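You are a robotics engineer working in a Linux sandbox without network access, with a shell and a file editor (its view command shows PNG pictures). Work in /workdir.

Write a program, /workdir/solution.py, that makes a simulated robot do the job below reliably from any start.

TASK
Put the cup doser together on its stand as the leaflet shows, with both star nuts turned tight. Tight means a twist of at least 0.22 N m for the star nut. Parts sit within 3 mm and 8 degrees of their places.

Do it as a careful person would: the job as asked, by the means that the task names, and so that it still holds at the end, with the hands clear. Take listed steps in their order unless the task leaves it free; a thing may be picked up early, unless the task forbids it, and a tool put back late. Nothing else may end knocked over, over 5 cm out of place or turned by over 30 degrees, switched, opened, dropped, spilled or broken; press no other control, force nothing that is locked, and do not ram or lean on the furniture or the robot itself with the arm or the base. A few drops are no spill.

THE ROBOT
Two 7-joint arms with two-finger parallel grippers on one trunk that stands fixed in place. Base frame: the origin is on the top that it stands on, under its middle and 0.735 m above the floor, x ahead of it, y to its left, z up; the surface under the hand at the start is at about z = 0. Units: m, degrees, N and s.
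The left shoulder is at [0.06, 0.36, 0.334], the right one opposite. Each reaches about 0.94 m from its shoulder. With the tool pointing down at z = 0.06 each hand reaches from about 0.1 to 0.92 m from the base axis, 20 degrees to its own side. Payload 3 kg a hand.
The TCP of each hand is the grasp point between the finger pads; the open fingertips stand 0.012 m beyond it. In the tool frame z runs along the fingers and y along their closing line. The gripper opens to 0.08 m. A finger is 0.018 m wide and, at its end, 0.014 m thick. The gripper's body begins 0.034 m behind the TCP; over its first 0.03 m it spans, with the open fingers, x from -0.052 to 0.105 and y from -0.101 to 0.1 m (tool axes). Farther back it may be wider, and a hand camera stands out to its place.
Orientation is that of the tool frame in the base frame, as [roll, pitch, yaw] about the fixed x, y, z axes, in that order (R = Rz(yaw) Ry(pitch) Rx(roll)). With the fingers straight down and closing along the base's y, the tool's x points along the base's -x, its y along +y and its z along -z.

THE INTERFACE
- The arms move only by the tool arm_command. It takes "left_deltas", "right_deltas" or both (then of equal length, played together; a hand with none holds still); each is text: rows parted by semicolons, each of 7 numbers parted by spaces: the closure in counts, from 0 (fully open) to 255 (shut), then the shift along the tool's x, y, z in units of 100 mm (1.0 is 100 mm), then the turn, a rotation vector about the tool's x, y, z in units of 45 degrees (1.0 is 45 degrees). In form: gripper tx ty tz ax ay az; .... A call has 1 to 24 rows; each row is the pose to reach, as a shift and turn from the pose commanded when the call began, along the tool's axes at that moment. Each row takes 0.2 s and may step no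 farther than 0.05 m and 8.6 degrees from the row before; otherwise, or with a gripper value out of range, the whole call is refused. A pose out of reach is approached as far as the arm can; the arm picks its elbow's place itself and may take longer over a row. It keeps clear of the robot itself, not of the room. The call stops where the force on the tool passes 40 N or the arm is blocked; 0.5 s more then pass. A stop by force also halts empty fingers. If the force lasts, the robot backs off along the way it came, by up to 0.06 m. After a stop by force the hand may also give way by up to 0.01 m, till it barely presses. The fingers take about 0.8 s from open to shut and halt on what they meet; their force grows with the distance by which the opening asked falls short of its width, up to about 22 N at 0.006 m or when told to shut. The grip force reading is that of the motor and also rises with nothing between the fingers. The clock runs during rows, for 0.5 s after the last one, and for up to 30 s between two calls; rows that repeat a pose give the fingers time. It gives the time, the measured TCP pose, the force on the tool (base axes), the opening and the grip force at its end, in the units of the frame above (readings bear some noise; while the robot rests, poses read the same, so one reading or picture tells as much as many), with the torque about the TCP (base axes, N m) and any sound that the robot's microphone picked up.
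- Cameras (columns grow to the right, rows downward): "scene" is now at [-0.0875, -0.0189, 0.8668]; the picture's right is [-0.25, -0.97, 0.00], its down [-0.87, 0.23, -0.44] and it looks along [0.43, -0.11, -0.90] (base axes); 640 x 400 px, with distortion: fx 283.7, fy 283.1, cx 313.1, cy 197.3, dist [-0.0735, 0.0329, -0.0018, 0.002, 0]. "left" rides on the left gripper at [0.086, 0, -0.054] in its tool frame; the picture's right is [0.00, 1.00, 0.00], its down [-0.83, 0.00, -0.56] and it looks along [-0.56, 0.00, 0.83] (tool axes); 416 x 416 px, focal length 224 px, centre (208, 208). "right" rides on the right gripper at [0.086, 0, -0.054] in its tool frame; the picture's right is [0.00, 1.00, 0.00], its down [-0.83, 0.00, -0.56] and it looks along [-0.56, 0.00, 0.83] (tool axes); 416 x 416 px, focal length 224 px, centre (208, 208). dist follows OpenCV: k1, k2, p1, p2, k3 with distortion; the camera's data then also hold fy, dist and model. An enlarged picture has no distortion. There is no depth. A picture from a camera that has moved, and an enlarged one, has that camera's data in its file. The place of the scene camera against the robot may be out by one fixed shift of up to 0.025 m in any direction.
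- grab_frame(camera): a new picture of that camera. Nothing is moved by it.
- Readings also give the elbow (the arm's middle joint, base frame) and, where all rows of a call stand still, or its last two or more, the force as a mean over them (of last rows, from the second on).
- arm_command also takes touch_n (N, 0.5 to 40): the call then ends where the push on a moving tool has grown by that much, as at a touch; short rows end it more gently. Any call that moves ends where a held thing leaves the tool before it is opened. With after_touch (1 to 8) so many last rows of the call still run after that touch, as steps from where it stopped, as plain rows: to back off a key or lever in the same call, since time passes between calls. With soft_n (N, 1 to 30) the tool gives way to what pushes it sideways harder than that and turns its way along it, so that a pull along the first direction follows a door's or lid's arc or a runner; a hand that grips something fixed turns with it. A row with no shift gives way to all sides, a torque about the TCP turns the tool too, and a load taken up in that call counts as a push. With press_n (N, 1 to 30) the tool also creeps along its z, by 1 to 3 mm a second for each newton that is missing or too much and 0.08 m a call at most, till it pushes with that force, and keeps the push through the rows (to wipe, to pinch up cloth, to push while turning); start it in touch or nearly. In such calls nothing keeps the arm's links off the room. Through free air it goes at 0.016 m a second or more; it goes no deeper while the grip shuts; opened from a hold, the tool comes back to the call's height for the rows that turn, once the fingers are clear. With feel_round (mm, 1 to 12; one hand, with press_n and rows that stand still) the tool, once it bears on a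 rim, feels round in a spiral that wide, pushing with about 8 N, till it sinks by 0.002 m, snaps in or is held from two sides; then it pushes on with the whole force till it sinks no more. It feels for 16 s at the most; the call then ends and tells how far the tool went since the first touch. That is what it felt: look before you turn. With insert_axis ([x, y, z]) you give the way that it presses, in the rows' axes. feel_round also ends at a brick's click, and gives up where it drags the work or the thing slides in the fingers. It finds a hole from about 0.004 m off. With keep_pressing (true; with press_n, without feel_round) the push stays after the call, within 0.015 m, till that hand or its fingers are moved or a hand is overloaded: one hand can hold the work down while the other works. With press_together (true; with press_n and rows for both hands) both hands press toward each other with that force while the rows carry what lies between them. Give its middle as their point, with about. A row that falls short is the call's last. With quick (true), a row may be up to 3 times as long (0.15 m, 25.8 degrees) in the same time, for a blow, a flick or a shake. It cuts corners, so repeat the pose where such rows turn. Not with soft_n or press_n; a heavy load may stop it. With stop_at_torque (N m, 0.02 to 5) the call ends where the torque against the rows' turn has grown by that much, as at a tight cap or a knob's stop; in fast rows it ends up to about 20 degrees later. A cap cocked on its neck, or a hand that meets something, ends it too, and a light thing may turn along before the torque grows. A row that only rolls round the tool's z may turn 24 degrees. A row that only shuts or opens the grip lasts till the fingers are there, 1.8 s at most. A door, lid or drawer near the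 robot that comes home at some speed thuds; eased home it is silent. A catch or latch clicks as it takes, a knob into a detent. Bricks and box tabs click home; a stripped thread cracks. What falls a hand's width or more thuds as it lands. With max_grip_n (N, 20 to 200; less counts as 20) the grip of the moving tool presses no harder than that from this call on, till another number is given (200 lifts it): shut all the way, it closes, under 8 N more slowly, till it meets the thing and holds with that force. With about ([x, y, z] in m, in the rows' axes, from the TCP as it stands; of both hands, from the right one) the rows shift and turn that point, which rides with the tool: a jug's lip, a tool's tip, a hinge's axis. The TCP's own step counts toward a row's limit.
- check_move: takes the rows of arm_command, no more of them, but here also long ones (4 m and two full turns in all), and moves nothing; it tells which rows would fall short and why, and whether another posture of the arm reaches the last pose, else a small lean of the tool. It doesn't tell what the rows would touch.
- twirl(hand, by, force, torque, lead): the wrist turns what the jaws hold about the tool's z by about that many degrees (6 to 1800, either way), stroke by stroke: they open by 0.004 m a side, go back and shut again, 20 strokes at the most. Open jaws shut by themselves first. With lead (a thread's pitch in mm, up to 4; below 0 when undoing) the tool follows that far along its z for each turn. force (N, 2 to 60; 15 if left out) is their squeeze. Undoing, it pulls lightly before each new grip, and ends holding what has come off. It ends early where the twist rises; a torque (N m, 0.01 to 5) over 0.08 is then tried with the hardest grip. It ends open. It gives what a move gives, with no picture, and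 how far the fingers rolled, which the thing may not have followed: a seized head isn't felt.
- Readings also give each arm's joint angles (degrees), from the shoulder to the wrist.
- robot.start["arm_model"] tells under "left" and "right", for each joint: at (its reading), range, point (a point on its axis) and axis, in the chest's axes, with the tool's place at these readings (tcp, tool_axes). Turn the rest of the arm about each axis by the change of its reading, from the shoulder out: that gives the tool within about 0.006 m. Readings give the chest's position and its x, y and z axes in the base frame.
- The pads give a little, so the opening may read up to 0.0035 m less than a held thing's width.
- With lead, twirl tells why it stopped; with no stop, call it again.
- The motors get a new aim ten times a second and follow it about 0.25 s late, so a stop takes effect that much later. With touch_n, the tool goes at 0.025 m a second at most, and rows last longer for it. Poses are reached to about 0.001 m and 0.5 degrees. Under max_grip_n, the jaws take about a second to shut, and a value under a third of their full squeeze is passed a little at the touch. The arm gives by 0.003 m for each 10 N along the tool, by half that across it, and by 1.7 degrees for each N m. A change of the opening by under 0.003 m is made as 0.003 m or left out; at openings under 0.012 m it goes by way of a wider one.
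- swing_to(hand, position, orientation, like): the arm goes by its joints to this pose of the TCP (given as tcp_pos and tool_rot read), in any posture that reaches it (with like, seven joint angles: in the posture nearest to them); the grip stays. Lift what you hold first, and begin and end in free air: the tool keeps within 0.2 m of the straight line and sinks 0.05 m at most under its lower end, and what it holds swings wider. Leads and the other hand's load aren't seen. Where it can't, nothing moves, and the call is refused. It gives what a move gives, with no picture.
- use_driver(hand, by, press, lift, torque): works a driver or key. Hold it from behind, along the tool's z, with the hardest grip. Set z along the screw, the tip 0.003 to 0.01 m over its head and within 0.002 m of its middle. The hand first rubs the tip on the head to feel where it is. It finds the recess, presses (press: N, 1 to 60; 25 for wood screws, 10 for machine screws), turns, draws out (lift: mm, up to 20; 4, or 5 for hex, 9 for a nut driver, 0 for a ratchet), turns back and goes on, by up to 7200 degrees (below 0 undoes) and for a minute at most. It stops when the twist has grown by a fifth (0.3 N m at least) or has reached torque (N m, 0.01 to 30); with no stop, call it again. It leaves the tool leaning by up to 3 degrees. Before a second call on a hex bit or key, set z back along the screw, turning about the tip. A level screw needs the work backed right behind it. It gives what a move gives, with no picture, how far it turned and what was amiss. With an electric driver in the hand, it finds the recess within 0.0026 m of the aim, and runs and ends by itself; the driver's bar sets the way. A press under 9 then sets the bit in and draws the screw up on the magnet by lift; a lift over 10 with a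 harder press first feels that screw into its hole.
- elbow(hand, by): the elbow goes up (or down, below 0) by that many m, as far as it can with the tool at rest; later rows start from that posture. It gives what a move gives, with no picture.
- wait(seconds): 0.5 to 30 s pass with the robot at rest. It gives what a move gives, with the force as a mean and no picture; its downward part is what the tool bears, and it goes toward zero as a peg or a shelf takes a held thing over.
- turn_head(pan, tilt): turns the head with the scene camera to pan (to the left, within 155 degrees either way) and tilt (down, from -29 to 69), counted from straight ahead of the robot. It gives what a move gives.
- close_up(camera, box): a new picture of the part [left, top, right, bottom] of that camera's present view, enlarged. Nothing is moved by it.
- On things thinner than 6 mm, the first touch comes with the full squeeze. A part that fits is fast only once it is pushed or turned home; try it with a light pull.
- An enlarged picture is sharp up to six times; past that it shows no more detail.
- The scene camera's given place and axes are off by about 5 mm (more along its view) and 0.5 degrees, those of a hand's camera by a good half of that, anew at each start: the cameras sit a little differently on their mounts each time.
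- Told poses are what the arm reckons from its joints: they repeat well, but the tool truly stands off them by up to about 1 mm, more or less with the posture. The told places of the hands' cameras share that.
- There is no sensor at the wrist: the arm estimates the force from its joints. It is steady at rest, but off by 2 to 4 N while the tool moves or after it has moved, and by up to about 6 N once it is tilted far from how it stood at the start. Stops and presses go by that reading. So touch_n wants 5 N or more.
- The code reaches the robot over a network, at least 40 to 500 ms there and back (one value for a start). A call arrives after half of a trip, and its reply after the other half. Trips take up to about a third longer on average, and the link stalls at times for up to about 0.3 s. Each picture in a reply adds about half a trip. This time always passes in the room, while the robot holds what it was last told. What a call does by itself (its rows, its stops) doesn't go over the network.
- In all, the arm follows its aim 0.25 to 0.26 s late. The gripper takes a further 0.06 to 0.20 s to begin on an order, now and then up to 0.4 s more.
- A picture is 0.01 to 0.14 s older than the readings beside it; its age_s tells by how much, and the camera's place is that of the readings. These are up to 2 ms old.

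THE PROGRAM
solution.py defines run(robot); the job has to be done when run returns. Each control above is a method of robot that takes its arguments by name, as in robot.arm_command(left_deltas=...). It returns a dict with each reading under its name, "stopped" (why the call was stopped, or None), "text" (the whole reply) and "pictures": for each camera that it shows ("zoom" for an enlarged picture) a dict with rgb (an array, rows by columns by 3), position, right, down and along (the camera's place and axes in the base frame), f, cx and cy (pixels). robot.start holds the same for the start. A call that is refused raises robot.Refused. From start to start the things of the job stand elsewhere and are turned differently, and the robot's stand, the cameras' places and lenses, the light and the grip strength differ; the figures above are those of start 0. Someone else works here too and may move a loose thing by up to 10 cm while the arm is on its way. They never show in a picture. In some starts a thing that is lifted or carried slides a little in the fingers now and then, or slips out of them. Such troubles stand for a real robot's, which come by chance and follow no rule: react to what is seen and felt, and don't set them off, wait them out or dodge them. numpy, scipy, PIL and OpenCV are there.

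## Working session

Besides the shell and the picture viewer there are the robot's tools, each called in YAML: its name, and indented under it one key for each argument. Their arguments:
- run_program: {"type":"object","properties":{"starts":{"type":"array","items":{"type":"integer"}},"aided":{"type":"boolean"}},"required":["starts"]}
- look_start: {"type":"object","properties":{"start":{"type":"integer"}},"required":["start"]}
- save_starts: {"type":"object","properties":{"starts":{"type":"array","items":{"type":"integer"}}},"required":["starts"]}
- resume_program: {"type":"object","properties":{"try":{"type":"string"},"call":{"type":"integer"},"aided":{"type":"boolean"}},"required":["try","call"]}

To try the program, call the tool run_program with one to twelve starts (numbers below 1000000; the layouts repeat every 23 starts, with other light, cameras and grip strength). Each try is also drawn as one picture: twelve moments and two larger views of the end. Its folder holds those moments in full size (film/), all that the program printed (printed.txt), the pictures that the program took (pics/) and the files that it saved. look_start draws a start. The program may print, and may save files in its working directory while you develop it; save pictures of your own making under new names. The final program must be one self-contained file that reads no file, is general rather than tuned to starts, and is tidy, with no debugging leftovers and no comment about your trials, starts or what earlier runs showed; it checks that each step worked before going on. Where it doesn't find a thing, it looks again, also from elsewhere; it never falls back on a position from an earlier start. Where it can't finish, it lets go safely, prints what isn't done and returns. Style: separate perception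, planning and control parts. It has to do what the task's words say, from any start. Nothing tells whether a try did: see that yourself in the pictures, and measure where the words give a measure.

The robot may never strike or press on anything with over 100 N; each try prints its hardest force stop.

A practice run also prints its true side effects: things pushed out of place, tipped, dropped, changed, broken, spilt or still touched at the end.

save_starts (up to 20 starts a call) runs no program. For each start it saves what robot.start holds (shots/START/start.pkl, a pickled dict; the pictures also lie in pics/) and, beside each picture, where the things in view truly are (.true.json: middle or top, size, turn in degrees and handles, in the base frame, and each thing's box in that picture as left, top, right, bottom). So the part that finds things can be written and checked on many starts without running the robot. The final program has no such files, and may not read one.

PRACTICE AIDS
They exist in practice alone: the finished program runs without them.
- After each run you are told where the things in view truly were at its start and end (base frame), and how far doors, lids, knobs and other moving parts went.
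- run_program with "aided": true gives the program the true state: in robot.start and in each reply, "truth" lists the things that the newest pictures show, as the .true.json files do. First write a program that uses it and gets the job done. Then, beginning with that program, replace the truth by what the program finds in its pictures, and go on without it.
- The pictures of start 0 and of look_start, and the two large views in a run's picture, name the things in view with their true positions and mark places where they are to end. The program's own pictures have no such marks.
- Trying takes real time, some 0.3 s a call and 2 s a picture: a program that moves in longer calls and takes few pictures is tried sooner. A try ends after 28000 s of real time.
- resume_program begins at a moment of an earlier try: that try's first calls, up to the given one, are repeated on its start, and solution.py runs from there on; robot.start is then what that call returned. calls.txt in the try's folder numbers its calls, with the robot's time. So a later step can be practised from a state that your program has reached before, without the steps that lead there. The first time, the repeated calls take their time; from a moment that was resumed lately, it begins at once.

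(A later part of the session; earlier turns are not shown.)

```bash
cd /workdir && cat src/p3_planning.py src/p4_control.py
```

```text
# --------------------------------------------------------------------------------------
# Planning
# --------------------------------------------------------------------------------------

CAMERA = np.array([0.086, 0, -0.054])       # a hand's camera and its line of sight, in the tool frame
SIGHT = np.array([-0.5624, 0, 0.8269])
FINGERTIP = 12 * MM                         # beyond the TCP
PARKED = np.array([-90, 5, 0, 95, 0, 80, 0.0])


def about_z(angles):
    cos, sin, zero = np.cos(angles), np.sin(angles), np.zeros_like(angles)
    return np.stack([cos, -sin, zero, sin, cos, zero, zero, zero, zero + 1], -1).reshape(*np.shape(angles), 3, 3)


def about_y(angles):
    cos, sin, zero = np.cos(angles), np.sin(angles), np.zeros_like(angles)
    return np.stack([cos, zero, sin, zero, zero + 1, zero, -sin, zero, cos], -1).reshape(*np.shape(angles), 3, 3)


def pointing_down(yaw, tilt=0.0):
    """A tool orientation. With no yaw its camera is on the robot's side; tilt lowers the camera."""
    return turn(z=yaw) @ turn(y=180 - tilt)


class Chain:
    """The kinematics of one arm; the left arm mirrors the right one."""
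    LOW = np.array([-164, -99, -164, 6, -164, -33, -209.0])
    HIGH = np.array([164, 99, 164, 174, 164, 179, 119.0])
    UPPER_ARM, FOREARM, HAND = np.array([[0.0825, 0, 0.316], [-0.0825, 0, 0.384], [-0.088, 0, 0.207]])

    def __init__(self, side):
        mirror = 1 if side == 'right' else -1
        self.shoulder = np.array([0.06, -0.36 * mirror, 0.334])
        self.signs = np.array([mirror, 1] * 3 + [mirror])

    def forward(self, joints):
        """The tool's pose, and points along the middle of the arm."""
        q = np.radians(joints * self.signs)
        upper = about_z(q[0]) @ about_y(q[1]) @ about_z(q[2])
        fore = upper @ about_y(q[3])
        hand = fore @ about_z(q[4]) @ about_y(q[5])
        elbow = self.shoulder + upper @ self.UPPER_ARM
        wrist = elbow + fore @ self.FOREARM
        links = np.vstack([elbow, np.linspace(elbow + fore[:, 0] * self.FOREARM[0], wrist, 6)])
        return make_pose(wrist + hand @ self.HAND, hand @ about_z(q[6])), links

    def postures(self, pose):
        """Joint angles that reach a pose, for many angles of the last joint."""
        q7 = np.radians(np.arange(self.LOW[6], self.HIGH[6], 1.5)) * self.signs[6]
        hand = pose[:3, :3] @ about_z(-q7)
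        reach = pose[:3, 3] - hand @ self.HAND - self.shoulder
        a, b = np.linalg.norm(self.UPPER_ARM), np.linalg.norm(self.FOREARM)
        bend = np.arcsin(self.UPPER_ARM[0] / a) - np.arcsin(self.FOREARM[0] / b)
        local = np.einsum('nji,nj->ni', hand, reach)
        found = []
        with np.errstate(invalid='ignore'):
            q4 = np.arccos(((reach ** 2).sum(1) - a * a - b * b) / (2 * a * b)) + bend
            fore = self.UPPER_ARM @ about_y(q4) + self.FOREARM
            spread = np.arccos(fore[:, 2] / np.hypot(local[:, 0], local[:, 2]))
            for q6 in np.arctan2(-local[:, 0], local[:, 2]) + [spread, -spread]:
                turned = np.einsum('nij,nj->ni', about_y(q6), local)
                q5 = np.arctan2(fore[:, 1], fore[:, 0]) - np.arctan2(turned[:, 1], turned[:, 0])
                upper = hand @ about_y(-q6) @ about_z(-q5) @ about_y(-q4)
                found += [np.c_[np.arctan2(k * upper[:, 1, 2], k * upper[:, 0, 2]), k * np.arccos(upper[:, 2, 2]),
                                np.arctan2(k * upper[:, 2, 1], -k * upper[:, 2, 0]), q4, q5, q6, q7] for k in (1, -1)]
            joints = np.degrees(np.vstack(found)) * self.signs
            joints[:, :6] = (joints[:, :6] + 180) % 360 - 180
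            return joints[(self.slack(joints) > 3) & (np.abs(joints[:, [2, 4]]).max(1) < 100)]

    def swing(self, start, end, step, angle):
        """The tool's poses after the start of a swing by the joints, easing in and out."""
        poses = [self.forward(joints)[0] for joints in np.linspace(start, end, 25)]
        rows = np.cumsum([0] + [max(np.divide(apart(a, b), (step, angle))) + 1e-6 for a, b in zip(poses, poses[1:])])
        speeds = np.r_[0.3, 0.65, np.ones(max(0, int(np.ceil(rows[-1] - 1.9)))), 0.65, 0.3]
        shares = np.interp(np.cumsum(speeds) / speeds.sum() * rows[-1], rows, np.linspace(0, 1, 25))
        return [self.forward(start + share * (end - start))[0] for share in shares]

    def slack(self, joints):
        return np.minimum(joints - self.LOW, self.HIGH - joints).min(-1)

    def strain(self, joints):
        """How awkward a posture is: near a joint's limit, twisted or stretched."""
        return (0.3 * np.maximum(15 - self.slack(joints), 0) + 0.1 * np.maximum(55 - joints[..., 3], 0)
                + np.abs(joints - (0, 0, 0, 0, 0, 0, -45)) @ (0.006, 0, 0.02, 0, 0.02, 0, 0.006))

    def posture(self, pose, near=None):
        """The least awkward posture that reaches a pose, or one near to a given posture."""
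        options = self.postures(pose)
        if not len(options):
            return None
        cost = self.strain(options) + (0 if near is None else 0.1 * np.linalg.norm(options - near, axis=1))
        return options[cost.argmin()]

    def follow(self, poses):
        """Postures for poses in a row, with no jump between them."""
        joints = []
        for pose in poses:
            posture = self.posture(pose, *joints[-1:])
            if posture is None or (joints and np.abs(posture - joints[-1]).max() > 45):
                return None
            joints.append(posture)
        return np.array(joints)


class Space:
    """The table and everything on it that an arm has to keep clear of."""

    def __init__(self, bodies):
        self.tree = cKDTree(np.vstack([body.surface for body in bodies]))

    def gap(self, body, limit=0.015):
        near = self.tree.data[self.tree.query_ball_point(body.middle, body.shape.radius + limit)]
        return body.shape.distance(apply(inverse(body.pose), near), limit)

    def tool_gap(self, tool, riders, limit=0.015):
        """The least gap around the bodies that ride with the tool, which are given in its frame."""
        return min(self.gap(rider.moved(tool @ rider.pose), limit) for rider in riders)

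    def arm_gap(self, chain, joints):
        """The least gap around an arm's links, also to the shoulder of the other arm as it is parked."""
        tool, links = chain.forward(joints)
        wrist = apply(tool, [(0, 0.07, -0.09), (0, -0.07, -0.09), (0, 0, -0.16), (0, 0, -0.22), (0, 0, -0.28)])
        offsets = np.vstack([links, wrist]) - chain.shoulder * (1, -1, 1)
        offsets[:, 0] -= np.clip(offsets[:, 0], -0.105, 0.105)
        return min(self.tree.query(links)[0].min() - 0.075, links[:, 2].min() - 0.08,
                   np.linalg.norm(offsets, axis=1).min() - 0.126)


def hand_at(opening, pose=np.eye(4)):
    return Body(hand_shape(round(opening, 3)), pose)


@dataclass
class Approach:
    """A straight way in through `poses`, begun in `posture`."""
    side: str
    poses: list
    posture: np.ndarray
    cost: float


def approach(side, space, poses, cost=0.0):
    chain = Chain(side)
    joints = chain.follow(poses)
    if joints is None or min(space.arm_gap(chain, posture) for posture in joints) < 0:
        return None
    return Approach(side, poses, joints[0], cost + chain.strain(joints).max())


def cheapest(options):
    return min((option for option in options if option), key=lambda option: option.cost, default=None)


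def tightness(gap):
    """The cost of passing something at a small gap."""
    return 25 * (max(0.0, 1 - gap / 0.015)) ** 2


def way_gap(space, poses, riders):
    """The least gap on the way through poses, tried from its far end, where it is tightest."""
    way = poses[:1] + [pose for a, b in zip(poses, poses[1:]) for pose in between(a, b, 0.03, 15)]
    gap = np.inf
    for pose in reversed(way):
        gap = min(gap, space.tool_gap(pose, riders))
        if gap < 0:
            break
    return gap


def clearance(chain, space, joints, riders):
    tool = chain.forward(joints)[0]
    lowest = min(apply(tool, rider.surface)[:, 2].min() for rider in riders)
    return min(space.tool_gap(tool, riders, 0.03), space.arm_gap(chain, joints) + 0.02, lowest - 0.01)


def detours(a, halfway, b):
    """Lists of poses to go by between two others, each with how far along the way it lies; the shortest first."""
    straight = make_pose((a[:3, 3] + b[:3, 3]) / 2, halfway[:3, :3])
    yield []
    for rise in (0.03, 0.07, 0.12, 0.2):
        up = shift(z=rise)
        first, last = (0, up @ a), (1, up @ b)
        middles = [(0.5, up @ halfway), (0.5, up @ straight)]
        yield from ([middles[0]], [middles[1]], [first], [last], [first, last], [first, middles[1], last])
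        for angle in range(0, 360, 60):
            aside = shift(*0.1 * unit(angle), rise)
            yield from ([(0.5, aside @ straight)], [(0, aside @ a)], [(1, aside @ b)], [first, (0.5, aside @ straight), last])


def route(chain, space, start, end, riders):
    """Postures to swing through from one posture to another, over or around whatever is in the way."""
    ends = [(chain.forward(joints)[0], clearance(chain, space, joints, riders) - 3 * MM) for joints in (start, end)]

    def clear(first, second, margin):
        count = int(np.abs(second - first) @ (0.6, 0.6, 0.4, 0.5, 0.25, 0.25, 0.12) / 1.3) + 2
        for share in sorted(np.linspace(0, 1, count), key=lambda share: abs(share - 0.5)):
            joints = first + share * (second - first)
            tool = chain.forward(joints)[0]
            needed = min(margin, *(gap + 0.12 * apart(tool, pose)[0] for pose, gap in ends))
            if clearance(chain, space, joints, riders) < needed:
                return False
        return True

    for margin in (0.025, 0.012):
        for detour in detours(ends[0][0], chain.forward((start + end) / 2)[0], ends[1][0]):
            stops = [start, *(chain.posture(pose, start + share * (end - start)) for share, pose in detour), end]
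            if all(stop is not None for stop in stops) and all(clear(*pair, margin) for pair in zip(stops, stops[1:])):
                return stops[1:]
    return None


def hidden_share(points, tool, bodies):
    """How much of the points the bodies hide from the camera of a tool at that pose."""
    eye = apply(tool, CAMERA)
    return np.any([body.shape.hides(apply(inverse(body.pose), points), apply(inverse(body.pose), eye), 0)
                   for body in bodies], axis=0).mean()


def plan_view(side, space, point, distance, bodies):
    """A pose from which a hand's camera sees the table around a point."""
    around = point + at_height(0.06 * unit(np.arange(0, 360, 45)), 0)
    options = []
    for yaw, tilt in itertools.product(range(0, 360, 30), (-20, 0, 15)):
        tool = pointing_down(yaw, tilt)
        tool = shift(*point - apply(tool, CAMERA + distance * SIGHT)) @ tool
        if space.tool_gap(tool, [hand_at(0.08)], 0.04) > 0.035:
            options.append(approach(side, space, [tool], 10 * hidden_share(around, tool, bodies) + 0.03 * abs(tilt + 15)))
    return cheapest(options)


@dataclass
class Grip:
    """A way to take a part: the poses above it, just over it and around it."""
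    poses: list
    opening: float
    cost: float


def grips(part, space, tilts=(0,)):
    """The clear ways to take an upright part from above."""
    kind = part.kind
    yaws = {0: np.arange(0, 360, 15), 1: (0, 180), 6: np.arange(0, 360, 15)}[kind.symmetry]
    found = []
    for yaw, tilt in itertools.product(np.arange(0, 360, 30) if kind is NUT else yaws, tilts):
        for play, overlap, cost in ((7 * MM, kind.overlap, 0), (4 * MM, kind.overlap, 4), (4 * MM, 5.5 * MM, 8)):
            tool = (part.pose @ shift(z=kind.shape.height - overlap / 2) @ pointing_down(yaw, tilt)
                    @ shift(z=overlap / 2 - FINGERTIP))
            hand = hand_at(kind.width + 2 * play)
            tool = shift(z=max(0, 2 * MM - apply(tool, hand.surface)[:, 2].min())) @ tool
            near = tool @ shift(z=-overlap - 0.012 - 0.0003 * abs(tilt))
            above = near @ shift(z=-max(0.05, 0.115 - near[2, 3]))
            gap = way_gap(space, [above, near, tool], [hand])
            if gap > 3 * MM and hand.shape.distance(apply(inverse(tool), part.surface), 1) > 2 * MM:
                found.append(Grip([above, near, tool], kind.width + 2 * play, cost + tightness(gap) + 0.1 * abs(tilt)))
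                break
    return found


def fittings(seat, place, space, held):
    """The clear ways to bring a part, held at `held` in the tool's frame, to its place.

    Each is a cost and the tool's poses above the stand, at the mouth of the seat, and as far down as the hand can go.
    """
    kind = seat.kind
    hand = hand_at(kind.width + 2 * RELEASE)
    found = []
    for yaw in headings_alike(kind):
        seated = place @ turn(z=yaw) @ inverse(held)
        for short in np.arange(0, seat.depth - 0.012, 0.002):
            gap = space.tool_gap(shift(z=short) @ seated, [hand])
            if gap > 2.5 * MM:
                poses = [shift(z=z) @ seated for z in (0.145 - place[2, 3], seat.depth + 3 * MM, short)]
                gap = way_gap(space, poses, [hand])
                if gap > 2.5 * MM:
                    found.append((tightness(gap) + 1000 * short, poses))
                break
    return found


def headings_alike(kind):
    return np.arange(0, 360, 360 / kind.symmetry if kind.symmetry and kind is not NUT else 15)


RELEASE = 3 * MM    # how far each finger opens to let go


# --------------------------------------------------------------------------------------
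# Control
# --------------------------------------------------------------------------------------

class Setback(Exception):
    """A step did not work; the job looks again and takes another run at it."""


class Link:
    """The robot, with its latest readings."""

    def __init__(self, robot):
        self.robot, self.readings = robot, robot.start

    def call(self, control, **arguments):
        try:
            reply = getattr(self.robot, control)(**arguments)
        except self.robot.Refused as refusal:
            raise Setback(f'{control} was refused: {refusal}') from refusal
        if 'left_tcp_pos' in reply:
            self.readings = reply
        return reply

    def close_up(self, camera, box, mount=np.eye(4)):
        reply = self.call('close_up', camera=camera, box=[int(side) for side in box])
        return Picture.from_reply(reply['pictures']['zoom'], mount)


class Arm:
    VIEW, FOCAL = 416, 224
    ROWS = 22

    def __init__(self, link, side):
        self.link, self.side, self.chain = link, side, Chain(side)
        self.closure = int(np.clip(round(255 * (1 - self.width / 0.08)), 0, 255))
        self.mount = None       # how the camera truly sits, once that has been measured
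        self.load = None        # the part between the fingers, in the tool frame

    def reading(self, name):
        return self.link.readings[f'{self.side}_{name}']

    @property
    def pose(self):
        return make_pose(self.reading('tcp_pos'), Rotation.from_euler('xyz', self.reading('tool_rot'), True).as_matrix())

    @property
    def joints(self):
        return np.array(self.reading('joint angles'))

    @property
    def width(self):
        return self.reading('width')

    @property
    def parked(self):
        return apart(self.pose, self.chain.forward(PARKED)[0])[0] < 0.03

    @property
    def riders(self):
        return [hand_at(self.width)] + ([self.load] if self.load else [])

    @property
    def carried(self):
        return self.load.moved(self.pose @ self.load.pose)

    @property
    def fingers(self):
        """What of the hand can hide things from its own camera."""
        return Body(Shape(*hand_at(self.width).shape.blocks[:7]), self.pose)

    def rows(self, poses, **options):
        start = inverse(self.pose)
        steps = [np.r_[(start @ pose)[:3, 3] / 0.1, rotation_vector(start @ pose) / 45] for pose in poses]
        text = ';'.join(f'{self.closure} ' + ' '.join(f'{number:.5f}' for number in step) for step in steps)
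        return self.link.call('arm_command', **{f'{self.side}_deltas': text}, **options)

    def follow(self, way, **options):
        """Passes through poses, one to a row. Tells whether it got to the last without being stopped."""
        for first in range(0, len(way), self.ROWS):
            part = way[first:first + self.ROWS]
            stopped = self.rows(part + part[-1:], **options)['stopped']
            self.check_load()
            distance, angle = apart(self.pose, part[-1])
            if stopped or distance > 0.006 or angle > 2.5:
                return False
        return True

    def move(self, *poses, step=0.02, **options):
        """Goes along straight lines through the poses."""
        return self.follow([pose for a, b in zip([self.pose, *poses], poses) for pose in between(a, b, step, 7)], **options)

    def go(self, *poses, step=0.02, **options):
        if not self.move(*poses, step=step, **options):
            raise Setback(f'the {self.side} hand was stopped on its way')

    def settle(self, pose):
        """Goes to a nearby pose as exactly as the arm can."""
        for _ in range(3):
            distance, angle = apart(self.pose, pose)
            if distance < 0.2 * MM and angle < 0.25:
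                break
            self.go(pose, step=0.01)

    def swing(self, stops):
        """Takes the tool along the path of a swing by the joints through the stops."""
        way = [pose for start, end in zip([self.joints, *stops], stops) for pose in self.chain.swing(start, end, 0.04, 7.5)]
        if not self.follow(way):
            raise Setback(f'the {self.side} arm was stopped on its way')
        if np.linalg.norm(self.chain.forward(self.joints)[1][0] - self.chain.forward(stops[-1])[1][0]) > 0.12:
            self.straighten(stops[-1])

    def straighten(self, posture):
        """Brings the elbow back to where a posture has it, with the tool in its place."""
        self.link.call('swing_to', hand=self.side, position=self.reading('tcp_pos'),
                       orientation=self.reading('tool_rot'), like=posture.tolist())
        self.check_load()

    def open(self, opening):
        self.load = None
        closure = int(np.clip(round(255 * (1 - opening / 0.08)), 0, 255))
        if closure != self.closure:
            self.closure = closure
            self.rows([self.pose])

    def shut(self):
        self.closure = 255
        self.rows([self.pose])

    def check_load(self):
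        if self.load and self.width < self.load.kind.width - 0.009:
            name, self.load = self.load.kind.name, None
            raise Setback(f'the {name} slipped out of the fingers')

    def look(self, points=None):
        """A picture from the hand's camera, enlarged to the given points."""
        box = [0, 0, self.VIEW, self.VIEW]
        if points is not None:
            offsets = apply(inverse(self.pose), points) - CAMERA
            pixels = (self.VIEW / 2 + self.FOCAL * offsets @ np.c_[(0, 1, 0), np.cross(SIGHT, (0, 1, 0))]
                      / np.maximum(offsets @ SIGHT, 0.01)[:, None])
            half = np.clip(np.ptp(pixels, axis=0).max() / 2 + 14, 45, self.VIEW / 2)
            middle = np.clip((pixels.min(0) + pixels.max(0)) / 2, half, self.VIEW - half)
            corner = np.round(middle - half)
            box = [*corner, *np.minimum(corner + int(2 * half), self.VIEW)]
        return self.link.close_up(self.side, box, np.eye(4) if self.mount is None else self.mount)

    def twirl(self, degrees, lead, torque):
        return self.link.call('twirl', hand=self.side, by=degrees, lead=lead, torque=torque)


class Head:
    PAN, TILT = 0, 65
    TILES = [(u, v, u + 213, v + 133) for v in (75, 170) for u in (30, 152, 274, 396)]

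    def __init__(self, link):
        self.link, self.mount = link, np.eye(4)
        link.call('turn_head', pan=self.PAN, tilt=self.TILT)

    def overview(self):
        return self.link.close_up('scene', (0, 0, 640, 400))

    def tiles(self):
        return [self.link.close_up('scene', box) for box in self.TILES]
```

```bash
cd /workdir && cat src/p5_task.py src/dev_tail.py
```

```text
# --------------------------------------------------------------------------------------
# The job
# --------------------------------------------------------------------------------------

class Workplace:
    """What is known of the table: the stand with what is fitted on it, the loose parts and the leaflets."""

    def __init__(self):
        self.stand = None
        self.leaflets, self.loose = [], []
        self.fitted = {}        # seat: its part's pose in the stand's frame
        self.ground = []        # places that are known to be on the table

    def base(self, seat, fitted=None):
        """The body that a seat belongs to."""
        return next((part_at(seat.on, self.stand.pose @ pose) for other, pose in (fitted or self.fitted).items()
                     if other.kind is seat.on), self.stand)

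    def place(self, seat, fitted=None):
        return self.base(seat, fitted).pose @ seat.pose

    def fitted_before(self, seat):
        """What will have been fitted when a seat's turn comes."""
        fitted = dict(self.fitted)
        for other in SEATS[:SEATS.index(seat)]:
            fitted.setdefault(other, inverse(self.stand.pose) @ self.place(other, fitted))
        return fitted

    def fixtures(self, fitted=None):
        if self.stand is None:
            return [Body(TRUNK, np.eye(4))]
        return [Body(TRUNK, np.eye(4)), self.stand, *self.leaflets,
                *(part_at(seat.kind, self.stand.pose @ pose) for seat, pose in (fitted or self.fitted).items())]

    def bodies(self, without=None, fitted=None):
        return [body for body in self.fixtures(fitted) + self.loose
                if without is None or body.shape is not without.shape or apart(body.pose, without.pose)[0] > 5 * MM]

    def space(self, without=None, fitted=None):
        props = [Body(LEAFLET_PROP, leaflet.pose @ inverse(LEAFLET_SLOPE)) for leaflet in self.leaflets]
        return Space(self.bodies(without, fitted) + props)

    def needed(self, kind):
        return sum(seat.kind is kind and seat not in self.fitted for seat in SEATS)

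    def missing(self):
        return [kind for kind in KINDS if sum(part.kind is kind for part in self.loose) < self.needed(kind)]

    def add(self, matches):
        for match in matches:
            if match.body.kind in self.missing() and not any(overlap(match.body, part) for part in self.loose):
                self.loose.append(on_table(match.body))
                self.ground.append(match.body.middle[:2])


def on_table(part):
    return part.moved(make_pose(part.pose[:3, 3] * (1, 1, 0), spin([0, 0, heading(part.pose)])))


@dataclass
class Pick:
    part: Body
    grip: Grip
    way: Approach

    @property
    def cost(self):
        return self.way.cost

    @property
    def held(self):
        return inverse(self.grip.poses[-1]) @ self.part.pose


class Planner:
    """Chooses arms, grips and places."""

    def __init__(self, workplace, arms):
        self.workplace, self.arms = workplace, arms

    def effort(self, arm, pose):
        """What it costs to get an arm to a pose."""
        distance, angle = apart(arm.pose, pose)
        return 4 if arm.parked else min(2.0, 40 * distance + angle / 10) + 2 * distance

    def picks(self, part, arm, space, options):
        ways = [(grip, approach(arm.side, space, grip.poses, grip.cost + self.effort(arm, grip.poses[0])))
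                for grip in options]
        return sorted((Pick(part, grip, way) for grip, way in ways if way), key=lambda pick: pick.cost)

    def fitting(self, arm, seat, held, space, fitted=None):
        place = self.workplace.place(seat, fitted)
        mouth = apply(place, at_height(0.014 * unit(np.arange(0, 360, 30)), seat.depth + 2 * MM))
        bodies = self.workplace.fixtures(fitted)[1:]
        options = sorted(fittings(seat, place, space, held), key=lambda option: option[0])
        return cheapest(approach(arm.side, space, poses, cost + 8 * hidden_share(mouth, poses[1], bodies)
                                 + self.effort(arm, poses[0])) for cost, poses in options)

    def direct_pick(self, part, seat, fitted=None):
        """A pick from which the same arm can bring the part to its seat."""
        space = self.workplace.space(part, fitted)
        options, best = grips(part, space), None
        for arm in self.arms.values():
            for pick in self.picks(part, arm, space, options)[:2]:
                fitting = self.fitting(arm, seat, pick.held, space, fitted)
                if fitting:
                    pick.way.cost += fitting.cost
                    best = cheapest([best, pick])
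                    break
        return best

    def any_pick(self, part):
        space = self.workplace.space(part)
        options = grips(part, space, (0, -15, 15, -30, 28, -45))
        return cheapest(pick for arm in self.arms.values() for pick in self.picks(part, arm, space, options))

    def set_down(self, arm, seat):
        """A way to put the arm's load on a free spot from which it can be brought to its seat later."""
        workplace, kind = self.workplace, arm.load.kind
        fitted = workplace.fitted_before(seat)
        space = workplace.space(fitted=fitted)
        border = cv2.convexHull(np.float32(workplace.ground))
        spots = [np.array(spot) for spot in itertools.product(np.arange(0.15, 0.65, 0.03), np.arange(-0.7, 0.7, 0.03))
                 if cv2.pointPolygonTest(border, tuple(map(float, spot)), False) > 0]
        room = [space.tree.query([*spot, 0.015])[0] - kind.shape.high[1] for spot in spots]
        ranked = sorted((np.hypot(*spot - workplace.stand.pose[:2, 3]) + 0.5 * np.hypot(*spot - arm.pose[:2, 3])
                         - 4 * min(free, 0.06), tuple(spot)) for spot, free in zip(spots, room) if free > 0.025)
        hand = hand_at(kind.width + 0.014)
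        for _, spot in ranked[:150]:
            options = []
            for yaw in range(0, 360, 30):
                part = part_at(kind, shift(*spot) @ turn(z=yaw))
                tool = part.pose @ inverse(arm.load.pose)
                poses = [shift(z=0.09) @ tool, shift(z=0.006) @ tool, tool]
                gap = way_gap(space, poses, [hand, arm.load])
                way = approach(arm.side, space, poses, tightness(gap)) if gap > 0.008 else None
                if way:
                    options.append((way, part))
            for way, part in sorted(options, key=lambda option: option[0].cost)[:4 if kind is SCRAPER else 1]:
                if self.direct_pick(part, seat, fitted):
                    return way
        return None


class Job:
    ATTEMPTS = 10
    THREAD_PITCH = 1.25
    TORQUE = 0.35

    def __init__(self, robot):
        self.link = Link(robot)
        self.arms = {side: Arm(self.link, side) for side in ('left', 'right')}
        self.workplace = Workplace()
        self.planner = Planner(self.workplace, self.arms)
        self.head = Head(self.link)
        self.scene_error = np.eye(4)

    # Getting about

    def travel(self, arm, posture):
        for other in self.arms.values():
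            if other is not arm:
                self.park(other)
        self.swing(arm, posture)

    def swing(self, arm, posture):
        stops = route(arm.chain, self.workplace.space(), arm.joints, posture, arm.riders)
        if stops is None:
            raise Setback(f'no clear way for the {arm.side} arm')
        arm.swing(stops)

    def park(self, arm):
        if not arm.parked:
            self.swing(arm, PARKED)
            arm.straighten(PARKED)

    # Looking

    def survey(self):
        """Finds the stand, measures the cameras against it, and finds the loose parts."""
        workplace = self.workplace
        for arm in self.arms.values():
            self.park(arm)
        overview, tiles = self.head.overview(), self.head.tiles()
        found = find_stand(overview)
        if found is None:
            raise Setback('the stand was not found')
        seen = fit(max(tiles, key=lambda tile: tile.edges(found.body)[2]), found.body,
                   Play((0.02, 0.02, 0.02), (0.3, 0.3, 5)), reach=6 * MM).body
        workplace.stand = on_table(seen)
        level = shift(z=-seen.pose[2, 3])
        leaflets = [body.moved(inverse(level) @ body.pose) for body in find_leaflets(overview.seen_from(level @ overview.pose))]
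        workplace.leaflets = [body.moved(level @ body.pose) for body in leaflets]
        self.calibrate(self.arms['right' if seen.pose[1, 3] > -0.1 else 'left'])
        self.scene_error = workplace.stand.pose @ inverse(seen.pose)
        workplace.leaflets = [body.moved(self.scene_error @ body.pose) for body in leaflets]
        workplace.ground += list(workplace.stand.surface[:, :2])
        self.take_stock(tiles)

    def take_stock(self, tiles):
        workplace = self.workplace
        tiles = [tile.seen_from(self.scene_error @ tile.pose) for tile in tiles]
        workplace.loose = []
        workplace.add(find_parts(tiles, workplace.fixtures(), workplace.missing()))
        self.look_around(HIDDEN_PLACES)

    def look_around(self, places):
        """Looks at places with the hands' cameras while parts are missing."""
        workplace = self.workplace
        for place in places:
            if not workplace.missing():
                return
            space, bodies = workplace.space(), workplace.bodies()
            views = [plan_view(side, space, np.array([*place, 0]), 0.32, bodies) for side in self.arms]
            for view in filter(None, views):
                view.cost += self.planner.effort(self.arms[view.side], view.poses[0])
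            view = cheapest(views)
            if view:
                arm = self.ready(view.side)
                self.travel(arm, view.posture)
                workplace.add(find_parts([arm.look()], bodies + [arm.fingers], workplace.missing()))

    def ready(self, side):
        arm = self.arms[side]
        if arm.mount is None:
            self.calibrate(arm)
        return arm

    def calibrate(self, arm):
        """Measures how a hand's camera sits by rolling the hand over the stand."""
        workplace = self.workplace
        above = shift(*workplace.stand.pose[:2, 3], 0.19)
        options = [approach(arm.side, workplace.space(), [shift(*offset) @ above @ pointing_down(first + roll)
                                                          for roll in range(0, 181, 30)], 30 * np.hypot(*offset))
                   for first in range(0, 360, 30) for offset in ((0, 0), (0.03, 0.06), (0.03, -0.06))]
        way = cheapest(options)
        if way is None:
            raise Setback(f'the {arm.side} arm cannot reach the stand')
        self.travel(arm, way.posture)
        views = []
        for pose in way.poses[::3]:
            arm.settle(pose)
            picture, others = arm.look(), workplace.bodies(workplace.stand) + [arm.fingers]
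            rough = locate(picture, workplace.stand, Play((0.02, 0.02, 0.005), (0.5, 0.5, 5)), others, 0.04)
            views.append(fit(picture, rough.body, Play((0.005, 0.005, 0.005), (1, 1, 1)), others))
            if views[-1].support < 0.4:
                raise Setback('the stand was not where it had been seen')
            workplace.stand = on_table(views[-1].body)
        arm.mount, workplace.stand = calibrate(views, workplace.stand)

    def review(self, arm, part):
        """Looks at a loose part and its neighbours from above. Gives the part as it now stands, if it is there."""
        workplace, picture = self.workplace, arm.look()
        fixtures, gone = workplace.fixtures() + [arm.fingers], []
        for body in sorted(workplace.loose, key=lambda body: body is not part):
            others = fixtures + [other for other in workplace.loose if other is not body]
            if body is part or (apart(body.pose, part.pose)[0] < 0.2 and picture.edges(body, others)[2] > 0.8):
                match = locate(picture, body, ON_TABLE, others)
                if match.sure:
                    body.pose = on_table(match.body).pose
                else:
                    gone.append(body)
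        workplace.loose = [body for body in workplace.loose if body not in gone]
        if gone:
            workplace.add(find_parts([picture], fixtures + workplace.loose, workplace.missing()))
        return part not in gone

    # Taking and putting down

    def take(self, part, plan):
        """Takes a loose part with the pick that `plan` gives for it. Gives the arm that holds it."""
        for _ in range(4):
            pick = plan(part)
            if pick is None:
                raise Setback(f'the {part.kind.name} cannot be gripped where it lies')
            arm = self.ready(pick.way.side)
            arm.open(pick.grip.opening)
            distance, angle = apart(arm.pose, pick.grip.poses[0])
            if distance < 0.02 and angle < 12 and getattr(part, 'seen_by', None) is arm:
                self.grip(arm, pick)
                return arm
            self.travel(arm, pick.way.posture)
            if not self.review(arm, part):
                raise Setback(f'the {part.kind.name} is no longer where it was')
            part.seen_by = arm
        raise Setback(f'the {part.kind.name} could not be approached')

    def grip(self, arm, pick):
        part, (above, near, _) = pick.part, pick.grip.poses
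        held = pick.held
        arm.go(above, near, touch_n=10)
        match = locate(arm.look(part.surface), part, ON_TABLE, self.workplace.bodies(part) + [arm.fingers], 0.005)
        if not match.sure or np.linalg.norm(match.body.middle - part.middle) > 4 * MM:
            arm.go(above)
            part.seen_by = None
            raise Setback(f'the {part.kind.name} moved')
        seen = match.body.pose
        correction = make_pose(seen[:3, 3], spin([0, 0, heading(seen)])) @ inverse(part.pose)
        around = correction @ pick.grip.poses[-1]
        arm.go(correction @ near, around, step=0.005, touch_n=8)
        held = inverse(arm.pose) @ correction @ part.pose
        arm.shut()
        if abs(arm.width - part.kind.width) > 6 * MM:
            arm.open(pick.grip.opening)
            arm.go(near, above)
            raise Setback(f'the {part.kind.name} was missed')
        self.workplace.loose.remove(part)
        arm.load = part.moved(shift(y=-held[1, 3]) @ held)
        arm.go(shift(z=3 * MM) @ around, shift(z=3 * MM) @ near, above)

    def measure_load(self, arm, picture):
        """Finds how the part sits between the fingers now."""
        tool, part = arm.pose, arm.carried
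        others = [arm.fingers] + self.workplace.fixtures()[1:]
        axes, pads = tool[:3, :3], apply(tool, (0, 0, 0.007))
        firm = fit(picture, part, Play((1 * MM, 1.5 * MM, 0.25 * MM), (0.15, 0.25, 1.5), axes, pads), others)
        slid = locate(picture, part, Play((0.008, 1.5 * MM, 0.008), (1, 10, 8), axes, pads), others, 0.008)
        match = slid if slid.support > firm.support + 0.06 else firm
        if match.support < 0.3:
            raise Setback(f'the {part.kind.name} does not sit in the fingers as it should')
        arm.load = part.moved(inverse(tool) @ match.body.pose)

    def relocate(self, part, seat):
        """Moves a part that cannot be brought to its seat from where it lies to a free spot."""
        arm = self.take(part, self.planner.any_pick)
        self.measure_load(arm, arm.look(arm.carried.surface))
        self.put_down(arm, seat)

    def put_down(self, arm, seat):
        way = self.planner.set_down(arm, seat)
        if way is None:
            raise Setback(f'there is no free spot for the {arm.load.kind.name}')
        self.travel(arm, way.posture)
        arm.go(way.poses[1], touch_n=10)
        arm.move(shift(z=-2 * MM) @ way.poses[2], step=0.0015, touch_n=5)
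        part = on_table(arm.carried)
        arm.open(part.kind.width + 0.014)
        self.workplace.loose.append(part)
        arm.go(way.poses[0])

    def clear_ahead(self):
        """Moves those parts away now that the growing doser would shut in."""
        workplace = self.workplace
        for part in list(workplace.loose):
            seat = next(seat for seat in reversed(SEATS) if seat.kind is part.kind)
            if np.linalg.norm(part.middle - workplace.stand.middle) < 0.3:
                if not grips(part, workplace.space(part, workplace.fitted_before(seat))) and self.planner.any_pick(part):
                    self.relocate(part, seat)

    def fetch(self, seat):
        """Gets a part for a seat into a hand that can bring it there."""
        workplace, planner = self.workplace, self.planner
        for _ in range(3):
            parts = [part for part in workplace.loose if part.kind is seat.kind]
            if not parts:
                for arm in self.arms.values():
                    self.park(arm)
                self.take_stock(self.head.tiles())
                continue
            pick = cheapest(planner.direct_pick(part, seat) for part in parts)
            if pick:
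                return self.take(pick.part, lambda part: planner.direct_pick(part, seat))
            pick = cheapest(planner.any_pick(part) for part in parts)
            if pick is None:
                raise Setback(f'the {seat.kind.name} cannot be gripped where it lies')
            self.relocate(pick.part, seat)
        raise Setback(f'no {seat.kind.name} was found')

    # Fitting

    def sight_seat(self, arm, picture, seat):
        """Where a seat is, as this hand's camera sees it."""
        workplace = self.workplace
        base = workplace.base(seat)
        others = workplace.bodies(base) + [arm.fingers] + ([arm.carried] if arm.load else [])
        play = Play((1.5 * MM, 1.5 * MM, 0.4 * MM), (0.05, 0.05, 1.5 if seat.on else 0.15))
        match = fit(picture, base, play, others)
        if match.support < 0.35:
            raise Setback('the stand is not where it was')
        if seat.on:
            holder = next(other for other in workplace.fitted if other.kind is seat.on)
            workplace.fitted[holder] = workplace.fitted[holder] @ turn(z=heading(inverse(base.pose) @ match.body.pose))
        return match.body.pose @ seat.pose

    def aim(self, arm, seat):
        """Looks at the load and its seat in one picture; gives the tool's pose that would seat it."""
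        close = np.vstack([arm.carried.surface, apply(self.workplace.place(seat), at_height(0.04 * unit(np.arange(0, 360, 45)), seat.depth))])
        picture = arm.look(close if seat.on else None)
        self.measure_load(arm, picture)
        place = self.sight_seat(arm, picture, seat)
        twist = heading(inverse(place) @ arm.carried.pose)
        if seat.kind.symmetry and seat.kind is not NUT:
            twist = np.round(twist * seat.kind.symmetry / 360) * 360 / seat.kind.symmetry
        return place @ turn(z=twist) @ inverse(arm.load.pose)

    def insert(self, arm, seat):
        workplace, kind = self.workplace, seat.kind
        way = self.planner.fitting(arm, seat, arm.load.pose, workplace.space())
        if way is None:
            self.put_down(arm, seat)
            raise Setback(f'the {kind.name} has to be gripped anew')
        short = (way.poses[-1] @ arm.load.pose)[2, 3] - workplace.place(seat)[2, 3]
        self.travel(arm, way.posture)
        seated = self.aim(arm, seat)
        above = shift(z=arm.pose[2, 3] - seated[2, 3]) @ seated
        arm.go(above, shift(z=seat.depth + 3 * MM) @ seated, touch_n=10)
        seated = self.aim(arm, seat)
        arm.settle(shift(z=seat.depth + 2 * MM) @ seated)
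        if kind is NUT:
            self.tighten(arm, seat, seated)
        else:
            goal = shift(z=short) @ seated
            if not (arm.move(shift(z=seat.depth - 8 * MM) @ seated, step=0.0012, touch_n=6)
                    and arm.move(goal, step=0.003, touch_n=7)) and arm.pose[2, 3] > goal[2, 3] + 2 * MM:
                arm.rows([arm.pose] * 3, press_n=8, feel_round=3)
                if arm.pose[2, 3] > goal[2, 3] + 2 * MM:
                    arm.go(above)
                    raise Setback(f'the {kind.name} did not go in')
            arm.open(kind.width + 2 * RELEASE)
        arm.go(shift(z=above[2, 3] - arm.pose[2, 3]) @ arm.pose)
        self.confirm(arm, seat, seated @ inverse(seated) @ workplace.place(seat))

    def tighten(self, arm, seat, seated):
        arm.move(shift(z=seat.depth - 4 * MM) @ seated, step=0.001, touch_n=5)
        arm.load = None
        for _ in range(8):
            reply = arm.twirl(1800, self.THREAD_PITCH, self.TORQUE)
            if reply['stopped']:
                break
        arm.closure = 0
        arm.open(NUT.width + 0.012)

    def confirm(self, arm, seat, place):
        """Looks whether a part has gone all the way down."""
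        workplace = self.workplace
        picture = arm.look()
        place = self.sight_seat(arm, picture, seat)
        others = workplace.bodies() + [arm.fingers]
        play = Play((0.4 * MM, 0.4 * MM, 0.01), (0.5, 0.5, 10))
        twists = headings(seat.kind, 15) if seat.kind is NUT else [0]
        match = max((fit(picture, part_at(seat.kind, shift(z=z) @ place @ turn(z=twist)), play, others)
                     for z in np.arange(0, seat.depth + 0.004, 0.004) for twist in twists), key=lambda match: match.support)
        if match.support < 0.35 or abs(match.body.pose[2, 3] - place[2, 3]) > 2 * MM:
            print('NOT SEATED', seat.kind.name, match.support, match.body.pose[2, 3] - place[2, 3])
        twist = heading(inverse(place) @ match.body.pose)
        workplace.fitted[seat] = inverse(workplace.stand.pose) @ workplace.place(seat) @ turn(z=twist)

    def fit_part(self, seat):
        for _ in range(self.ATTEMPTS):
            try:
                arm = next((arm for arm in self.arms.values() if arm.load), None) or self.fetch(seat)
                self.insert(arm, seat)
                return
            except Setback as setback:
                print(f'Trying again: {setback}.')
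        raise Setback(f'the {seat.kind.name} could not be fitted')

    def run(self):
        try:
            self.survey()
            self.clear_ahead()
            for seat in SEATS:
                self.fit_part(seat)
            print('The cup doser is assembled.')
        except Setback as setback:
            left = ', '.join(seat.kind.name for seat in SEATS if seat not in self.workplace.fitted)
            print(f'Not finished: {setback}. Still to be fitted: {left}.')
        for arm in self.arms.values():
            self.park(arm)


HIDDEN_PLACES = [(0.25, -0.62), (0.25, 0.6), (0.1, 0.0), (0.05, -0.2), (0.05, 0.2), (0.45, -0.75), (0.45, 0.7)]


def run(robot):
    Job(robot).run()


# ---- development only ----
import pickle, time, traceback, sys
np.set_printoptions(precision=4, suppress=True, linewidth=200)
LOG = dict(pics=[], fits=[], calls=[])
T0 = time.time()
def _p(*a): print(f'[{len(LOG["calls"])}]', *a)
_call = Link.call
def call(self, control, **a):
    try: r = _call(self, control, **a)
    except Setback as e: _p('REFUSED', e, {k: np.round(v, 3) if isinstance(v, list) else v for k, v in a.items() if 'deltas' not in k}); raise
    keep = {k: v for k, v in r.items() if k != 'pictures'}
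    LOG['calls'].append((control, a, keep))
    opts = {k: v for k, v in a.items() if not k.endswith('deltas')}
    if control == 'twirl' or 'press_n' in a or r.get('stopped'):
        side = a.get('hand') or ('left' if 'left_deltas' in a else 'right')
        _p('  call', control, {k: v for k, v in opts.items() if k not in ('position', 'orientation', 'like')}, 'stopped:', r.get('stopped'), r.get(side + '_tcp_pos'), 'F', r.get(side + '_ft_force'), 'w', r.get(side + '_width'),
           {k: v for k, v in keep.items() if not k.startswith(('left_', 'right_', 'chest', 'head', 'text', 'stopped', 'left joints', 'right joints'))})
    elif 'sound' in r: _p('  sound', r['sound'])
    return r
Link.call = call
_cu = Link.close_up
def close_up(self, camera, box, mount=np.eye(4)):
    p = _cu(self, camera, box, mount); p.index = len(LOG['pics'])
    LOG['pics'].append(dict(cam=camera, call=len(LOG['calls']), jpg=cv2.imencode('.png', p.rgb)[1], pose=p.pose, focal=p.focal, centre=p.centre))
    return p
Link.close_up = close_up
def _name(b):
    return b.kind.name if b.kind else 'stand' if b.shape is STAND else 'leaflet' if b.shape is LEAFLET else 'trunk' if b.shape is TRUNK else ('fingers', 2 * (b.shape.blocks[0].outline.centre[1] - b.shape.blocks[0].outline.halves[1]))
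def _wrap(name):
    f = globals()[name]
    def g(picture, body, play, others=(), *a, **k):
        m = f(picture, body, play, others, *a, **k)
        caller = sys._getframe(1).f_code.co_name
        if caller not in ('search', 'find_stand', '<genexpr>', '<listcomp>') and hasattr(picture, 'index'):
            d = (m.body.pose[:3, 3] - body.pose[:3, 3]) * 1000; rv = rotation_vector(m.body.pose @ inverse(body.pose))
            LOG['fits'].append(dict(pic=picture.index, caller=caller, how=name, name=_name(body), start=body.pose.copy(), pose=m.body.pose.copy(), support=m.support, play=vars(play), others=[(_name(o), o.pose.copy()) for o in others]))
            _p(f'  {name} p{picture.index} {caller} {_name(body)} sup {m.support:.2f} shown {m.shown:.2f}' + (f' col {m.colour:.2f}' if body.kind else ''), 'd', d.round(2), 'r', rv.round(2))
        return m
    globals()[name] = g
_wrap('fit'); _wrap('locate')
def _trace(cls, name, show):
    f = getattr(cls, name)
    def g(self, *a, **k):
        _p(name, show(self, *a), f't={self.link.readings["t"]} real={time.time() - T0:.0f} cpu={time.process_time():.0f}')
        return f(self, *a, **k)
    setattr(cls, name, g)
_trace(Job, 'fit_part', lambda s, seat: f'==== {SEATS.index(seat)} {seat.kind.name}')
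_trace(Job, 'grip', lambda s, arm, pick: f'{arm.side} {pick.part.kind.name} {pick.part.pose[:2, 3]} cost {pick.cost:.1f} tilt {180 - lean(pick.grip.poses[-1]):.0f} q {arm.joints}')
_trace(Job, 'relocate', lambda s, part, seat: f'{part.kind.name} {part.pose[:2, 3]}')
_trace(Job, 'clear_ahead', lambda s: [(b.kind.name, b.pose[:2, 3].round(3).tolist()) for b in s.workplace.loose] + [k.name for k in s.workplace.missing()])
_trace(Job, 'take_stock', lambda s, t: '')
_trace(Job, 'insert', lambda s, arm, seat: f'{arm.side} w {arm.width} held {arm.load.pose[:3, 3] * 1000}')
_sw = Arm.swing
def swing(self, stops):
    try: _sw(self, stops)
    finally: _p('  swung', self.side, len(stops), self.joints, 'dq', (self.joints - stops[-1]).round(), 'elbow off %.3f' % np.linalg.norm(self.chain.forward(self.joints)[1][0] - self.chain.forward(stops[-1])[1][0]), 'err %.4f %.2f' % apart(self.pose, self.chain.forward(stops[-1])[0]))
Arm.swing = swing
_route = route
def route(chain, space, start, end, riders):
    t = time.process_time(); r = _route(chain, space, start, end, riders)
    if r is None or time.process_time() - t > 3:
        _p('  ROUTE', r is not None, round(time.process_time() - t, 1), start, end, [round(clearance(chain, space, q, riders), 4) for q in (start, end)])
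    return r
_st = Arm.straighten
def straighten(self, q):
    _st(self, q); _p('  straightened', self.joints)
Arm.straighten = straighten
_cal = calibrate
def calibrate(views, stand):
    m, s = _cal(views, stand); _p('calibrated', m[:3, 3] * 1000, rotation_vector(m), s.pose[:3, 3], heading(s.pose)); return m, s
_KN = {k.name: k for k in KINDS}
STATES = {}
_fp = Job.fit_part
def fit_part(self, seat):
    w = self.workplace
    STATES[len(LOG['calls'])] = dict(t=self.link.readings['t'], seat=SEATS.index(seat), stand=w.stand.pose.copy(), leaflets=[l.pose.copy() for l in w.leaflets], loose=[(b.kind.name, b.pose.copy()) for b in w.loose],
        fitted={SEATS.index(s): p.copy() for s, p in w.fitted.items()}, ground=list(w.ground), mounts={s: a.mount for s, a in self.arms.items()}, scene_error=self.scene_error)
    if seat not in w.fitted: _fp(self, seat)
Job.fit_part = fit_part
def _restore(self, S):
    w = self.workplace
    w.stand = Body(STAND, S['stand']); w.leaflets = [Body(LEAFLET, p) for p in S['leaflets']]; w.loose = [part_at(_KN[n], p) for n, p in S['loose']]
    w.fitted = {SEATS[i]: p for i, p in S['fitted'].items()}; w.ground = S['ground']; self.scene_error = S['scene_error']
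    for s, a in self.arms.items(): a.mount = S['mounts'][s]
_run = run
def run(robot):
    if robot.start.get('t', 1) > 0:
        S = pickle.load(open('/workdir/resume.pkl', 'rb'))
        if 'left_tcp_pos' not in robot.start: robot.start = robot.wait(seconds=0.5)
        Job.survey = lambda self: _restore(self, S); Job.clear_ahead = lambda self: None
    try: _run(robot)
    except Exception: traceback.print_exc(file=sys.stdout)
    finally:
        LOG['states'] = STATES
        pickle.dump(LOG, open('log.pkl', 'wb')); _p('END real', round(time.time() - T0), 'cpu', round(time.process_time()))
```

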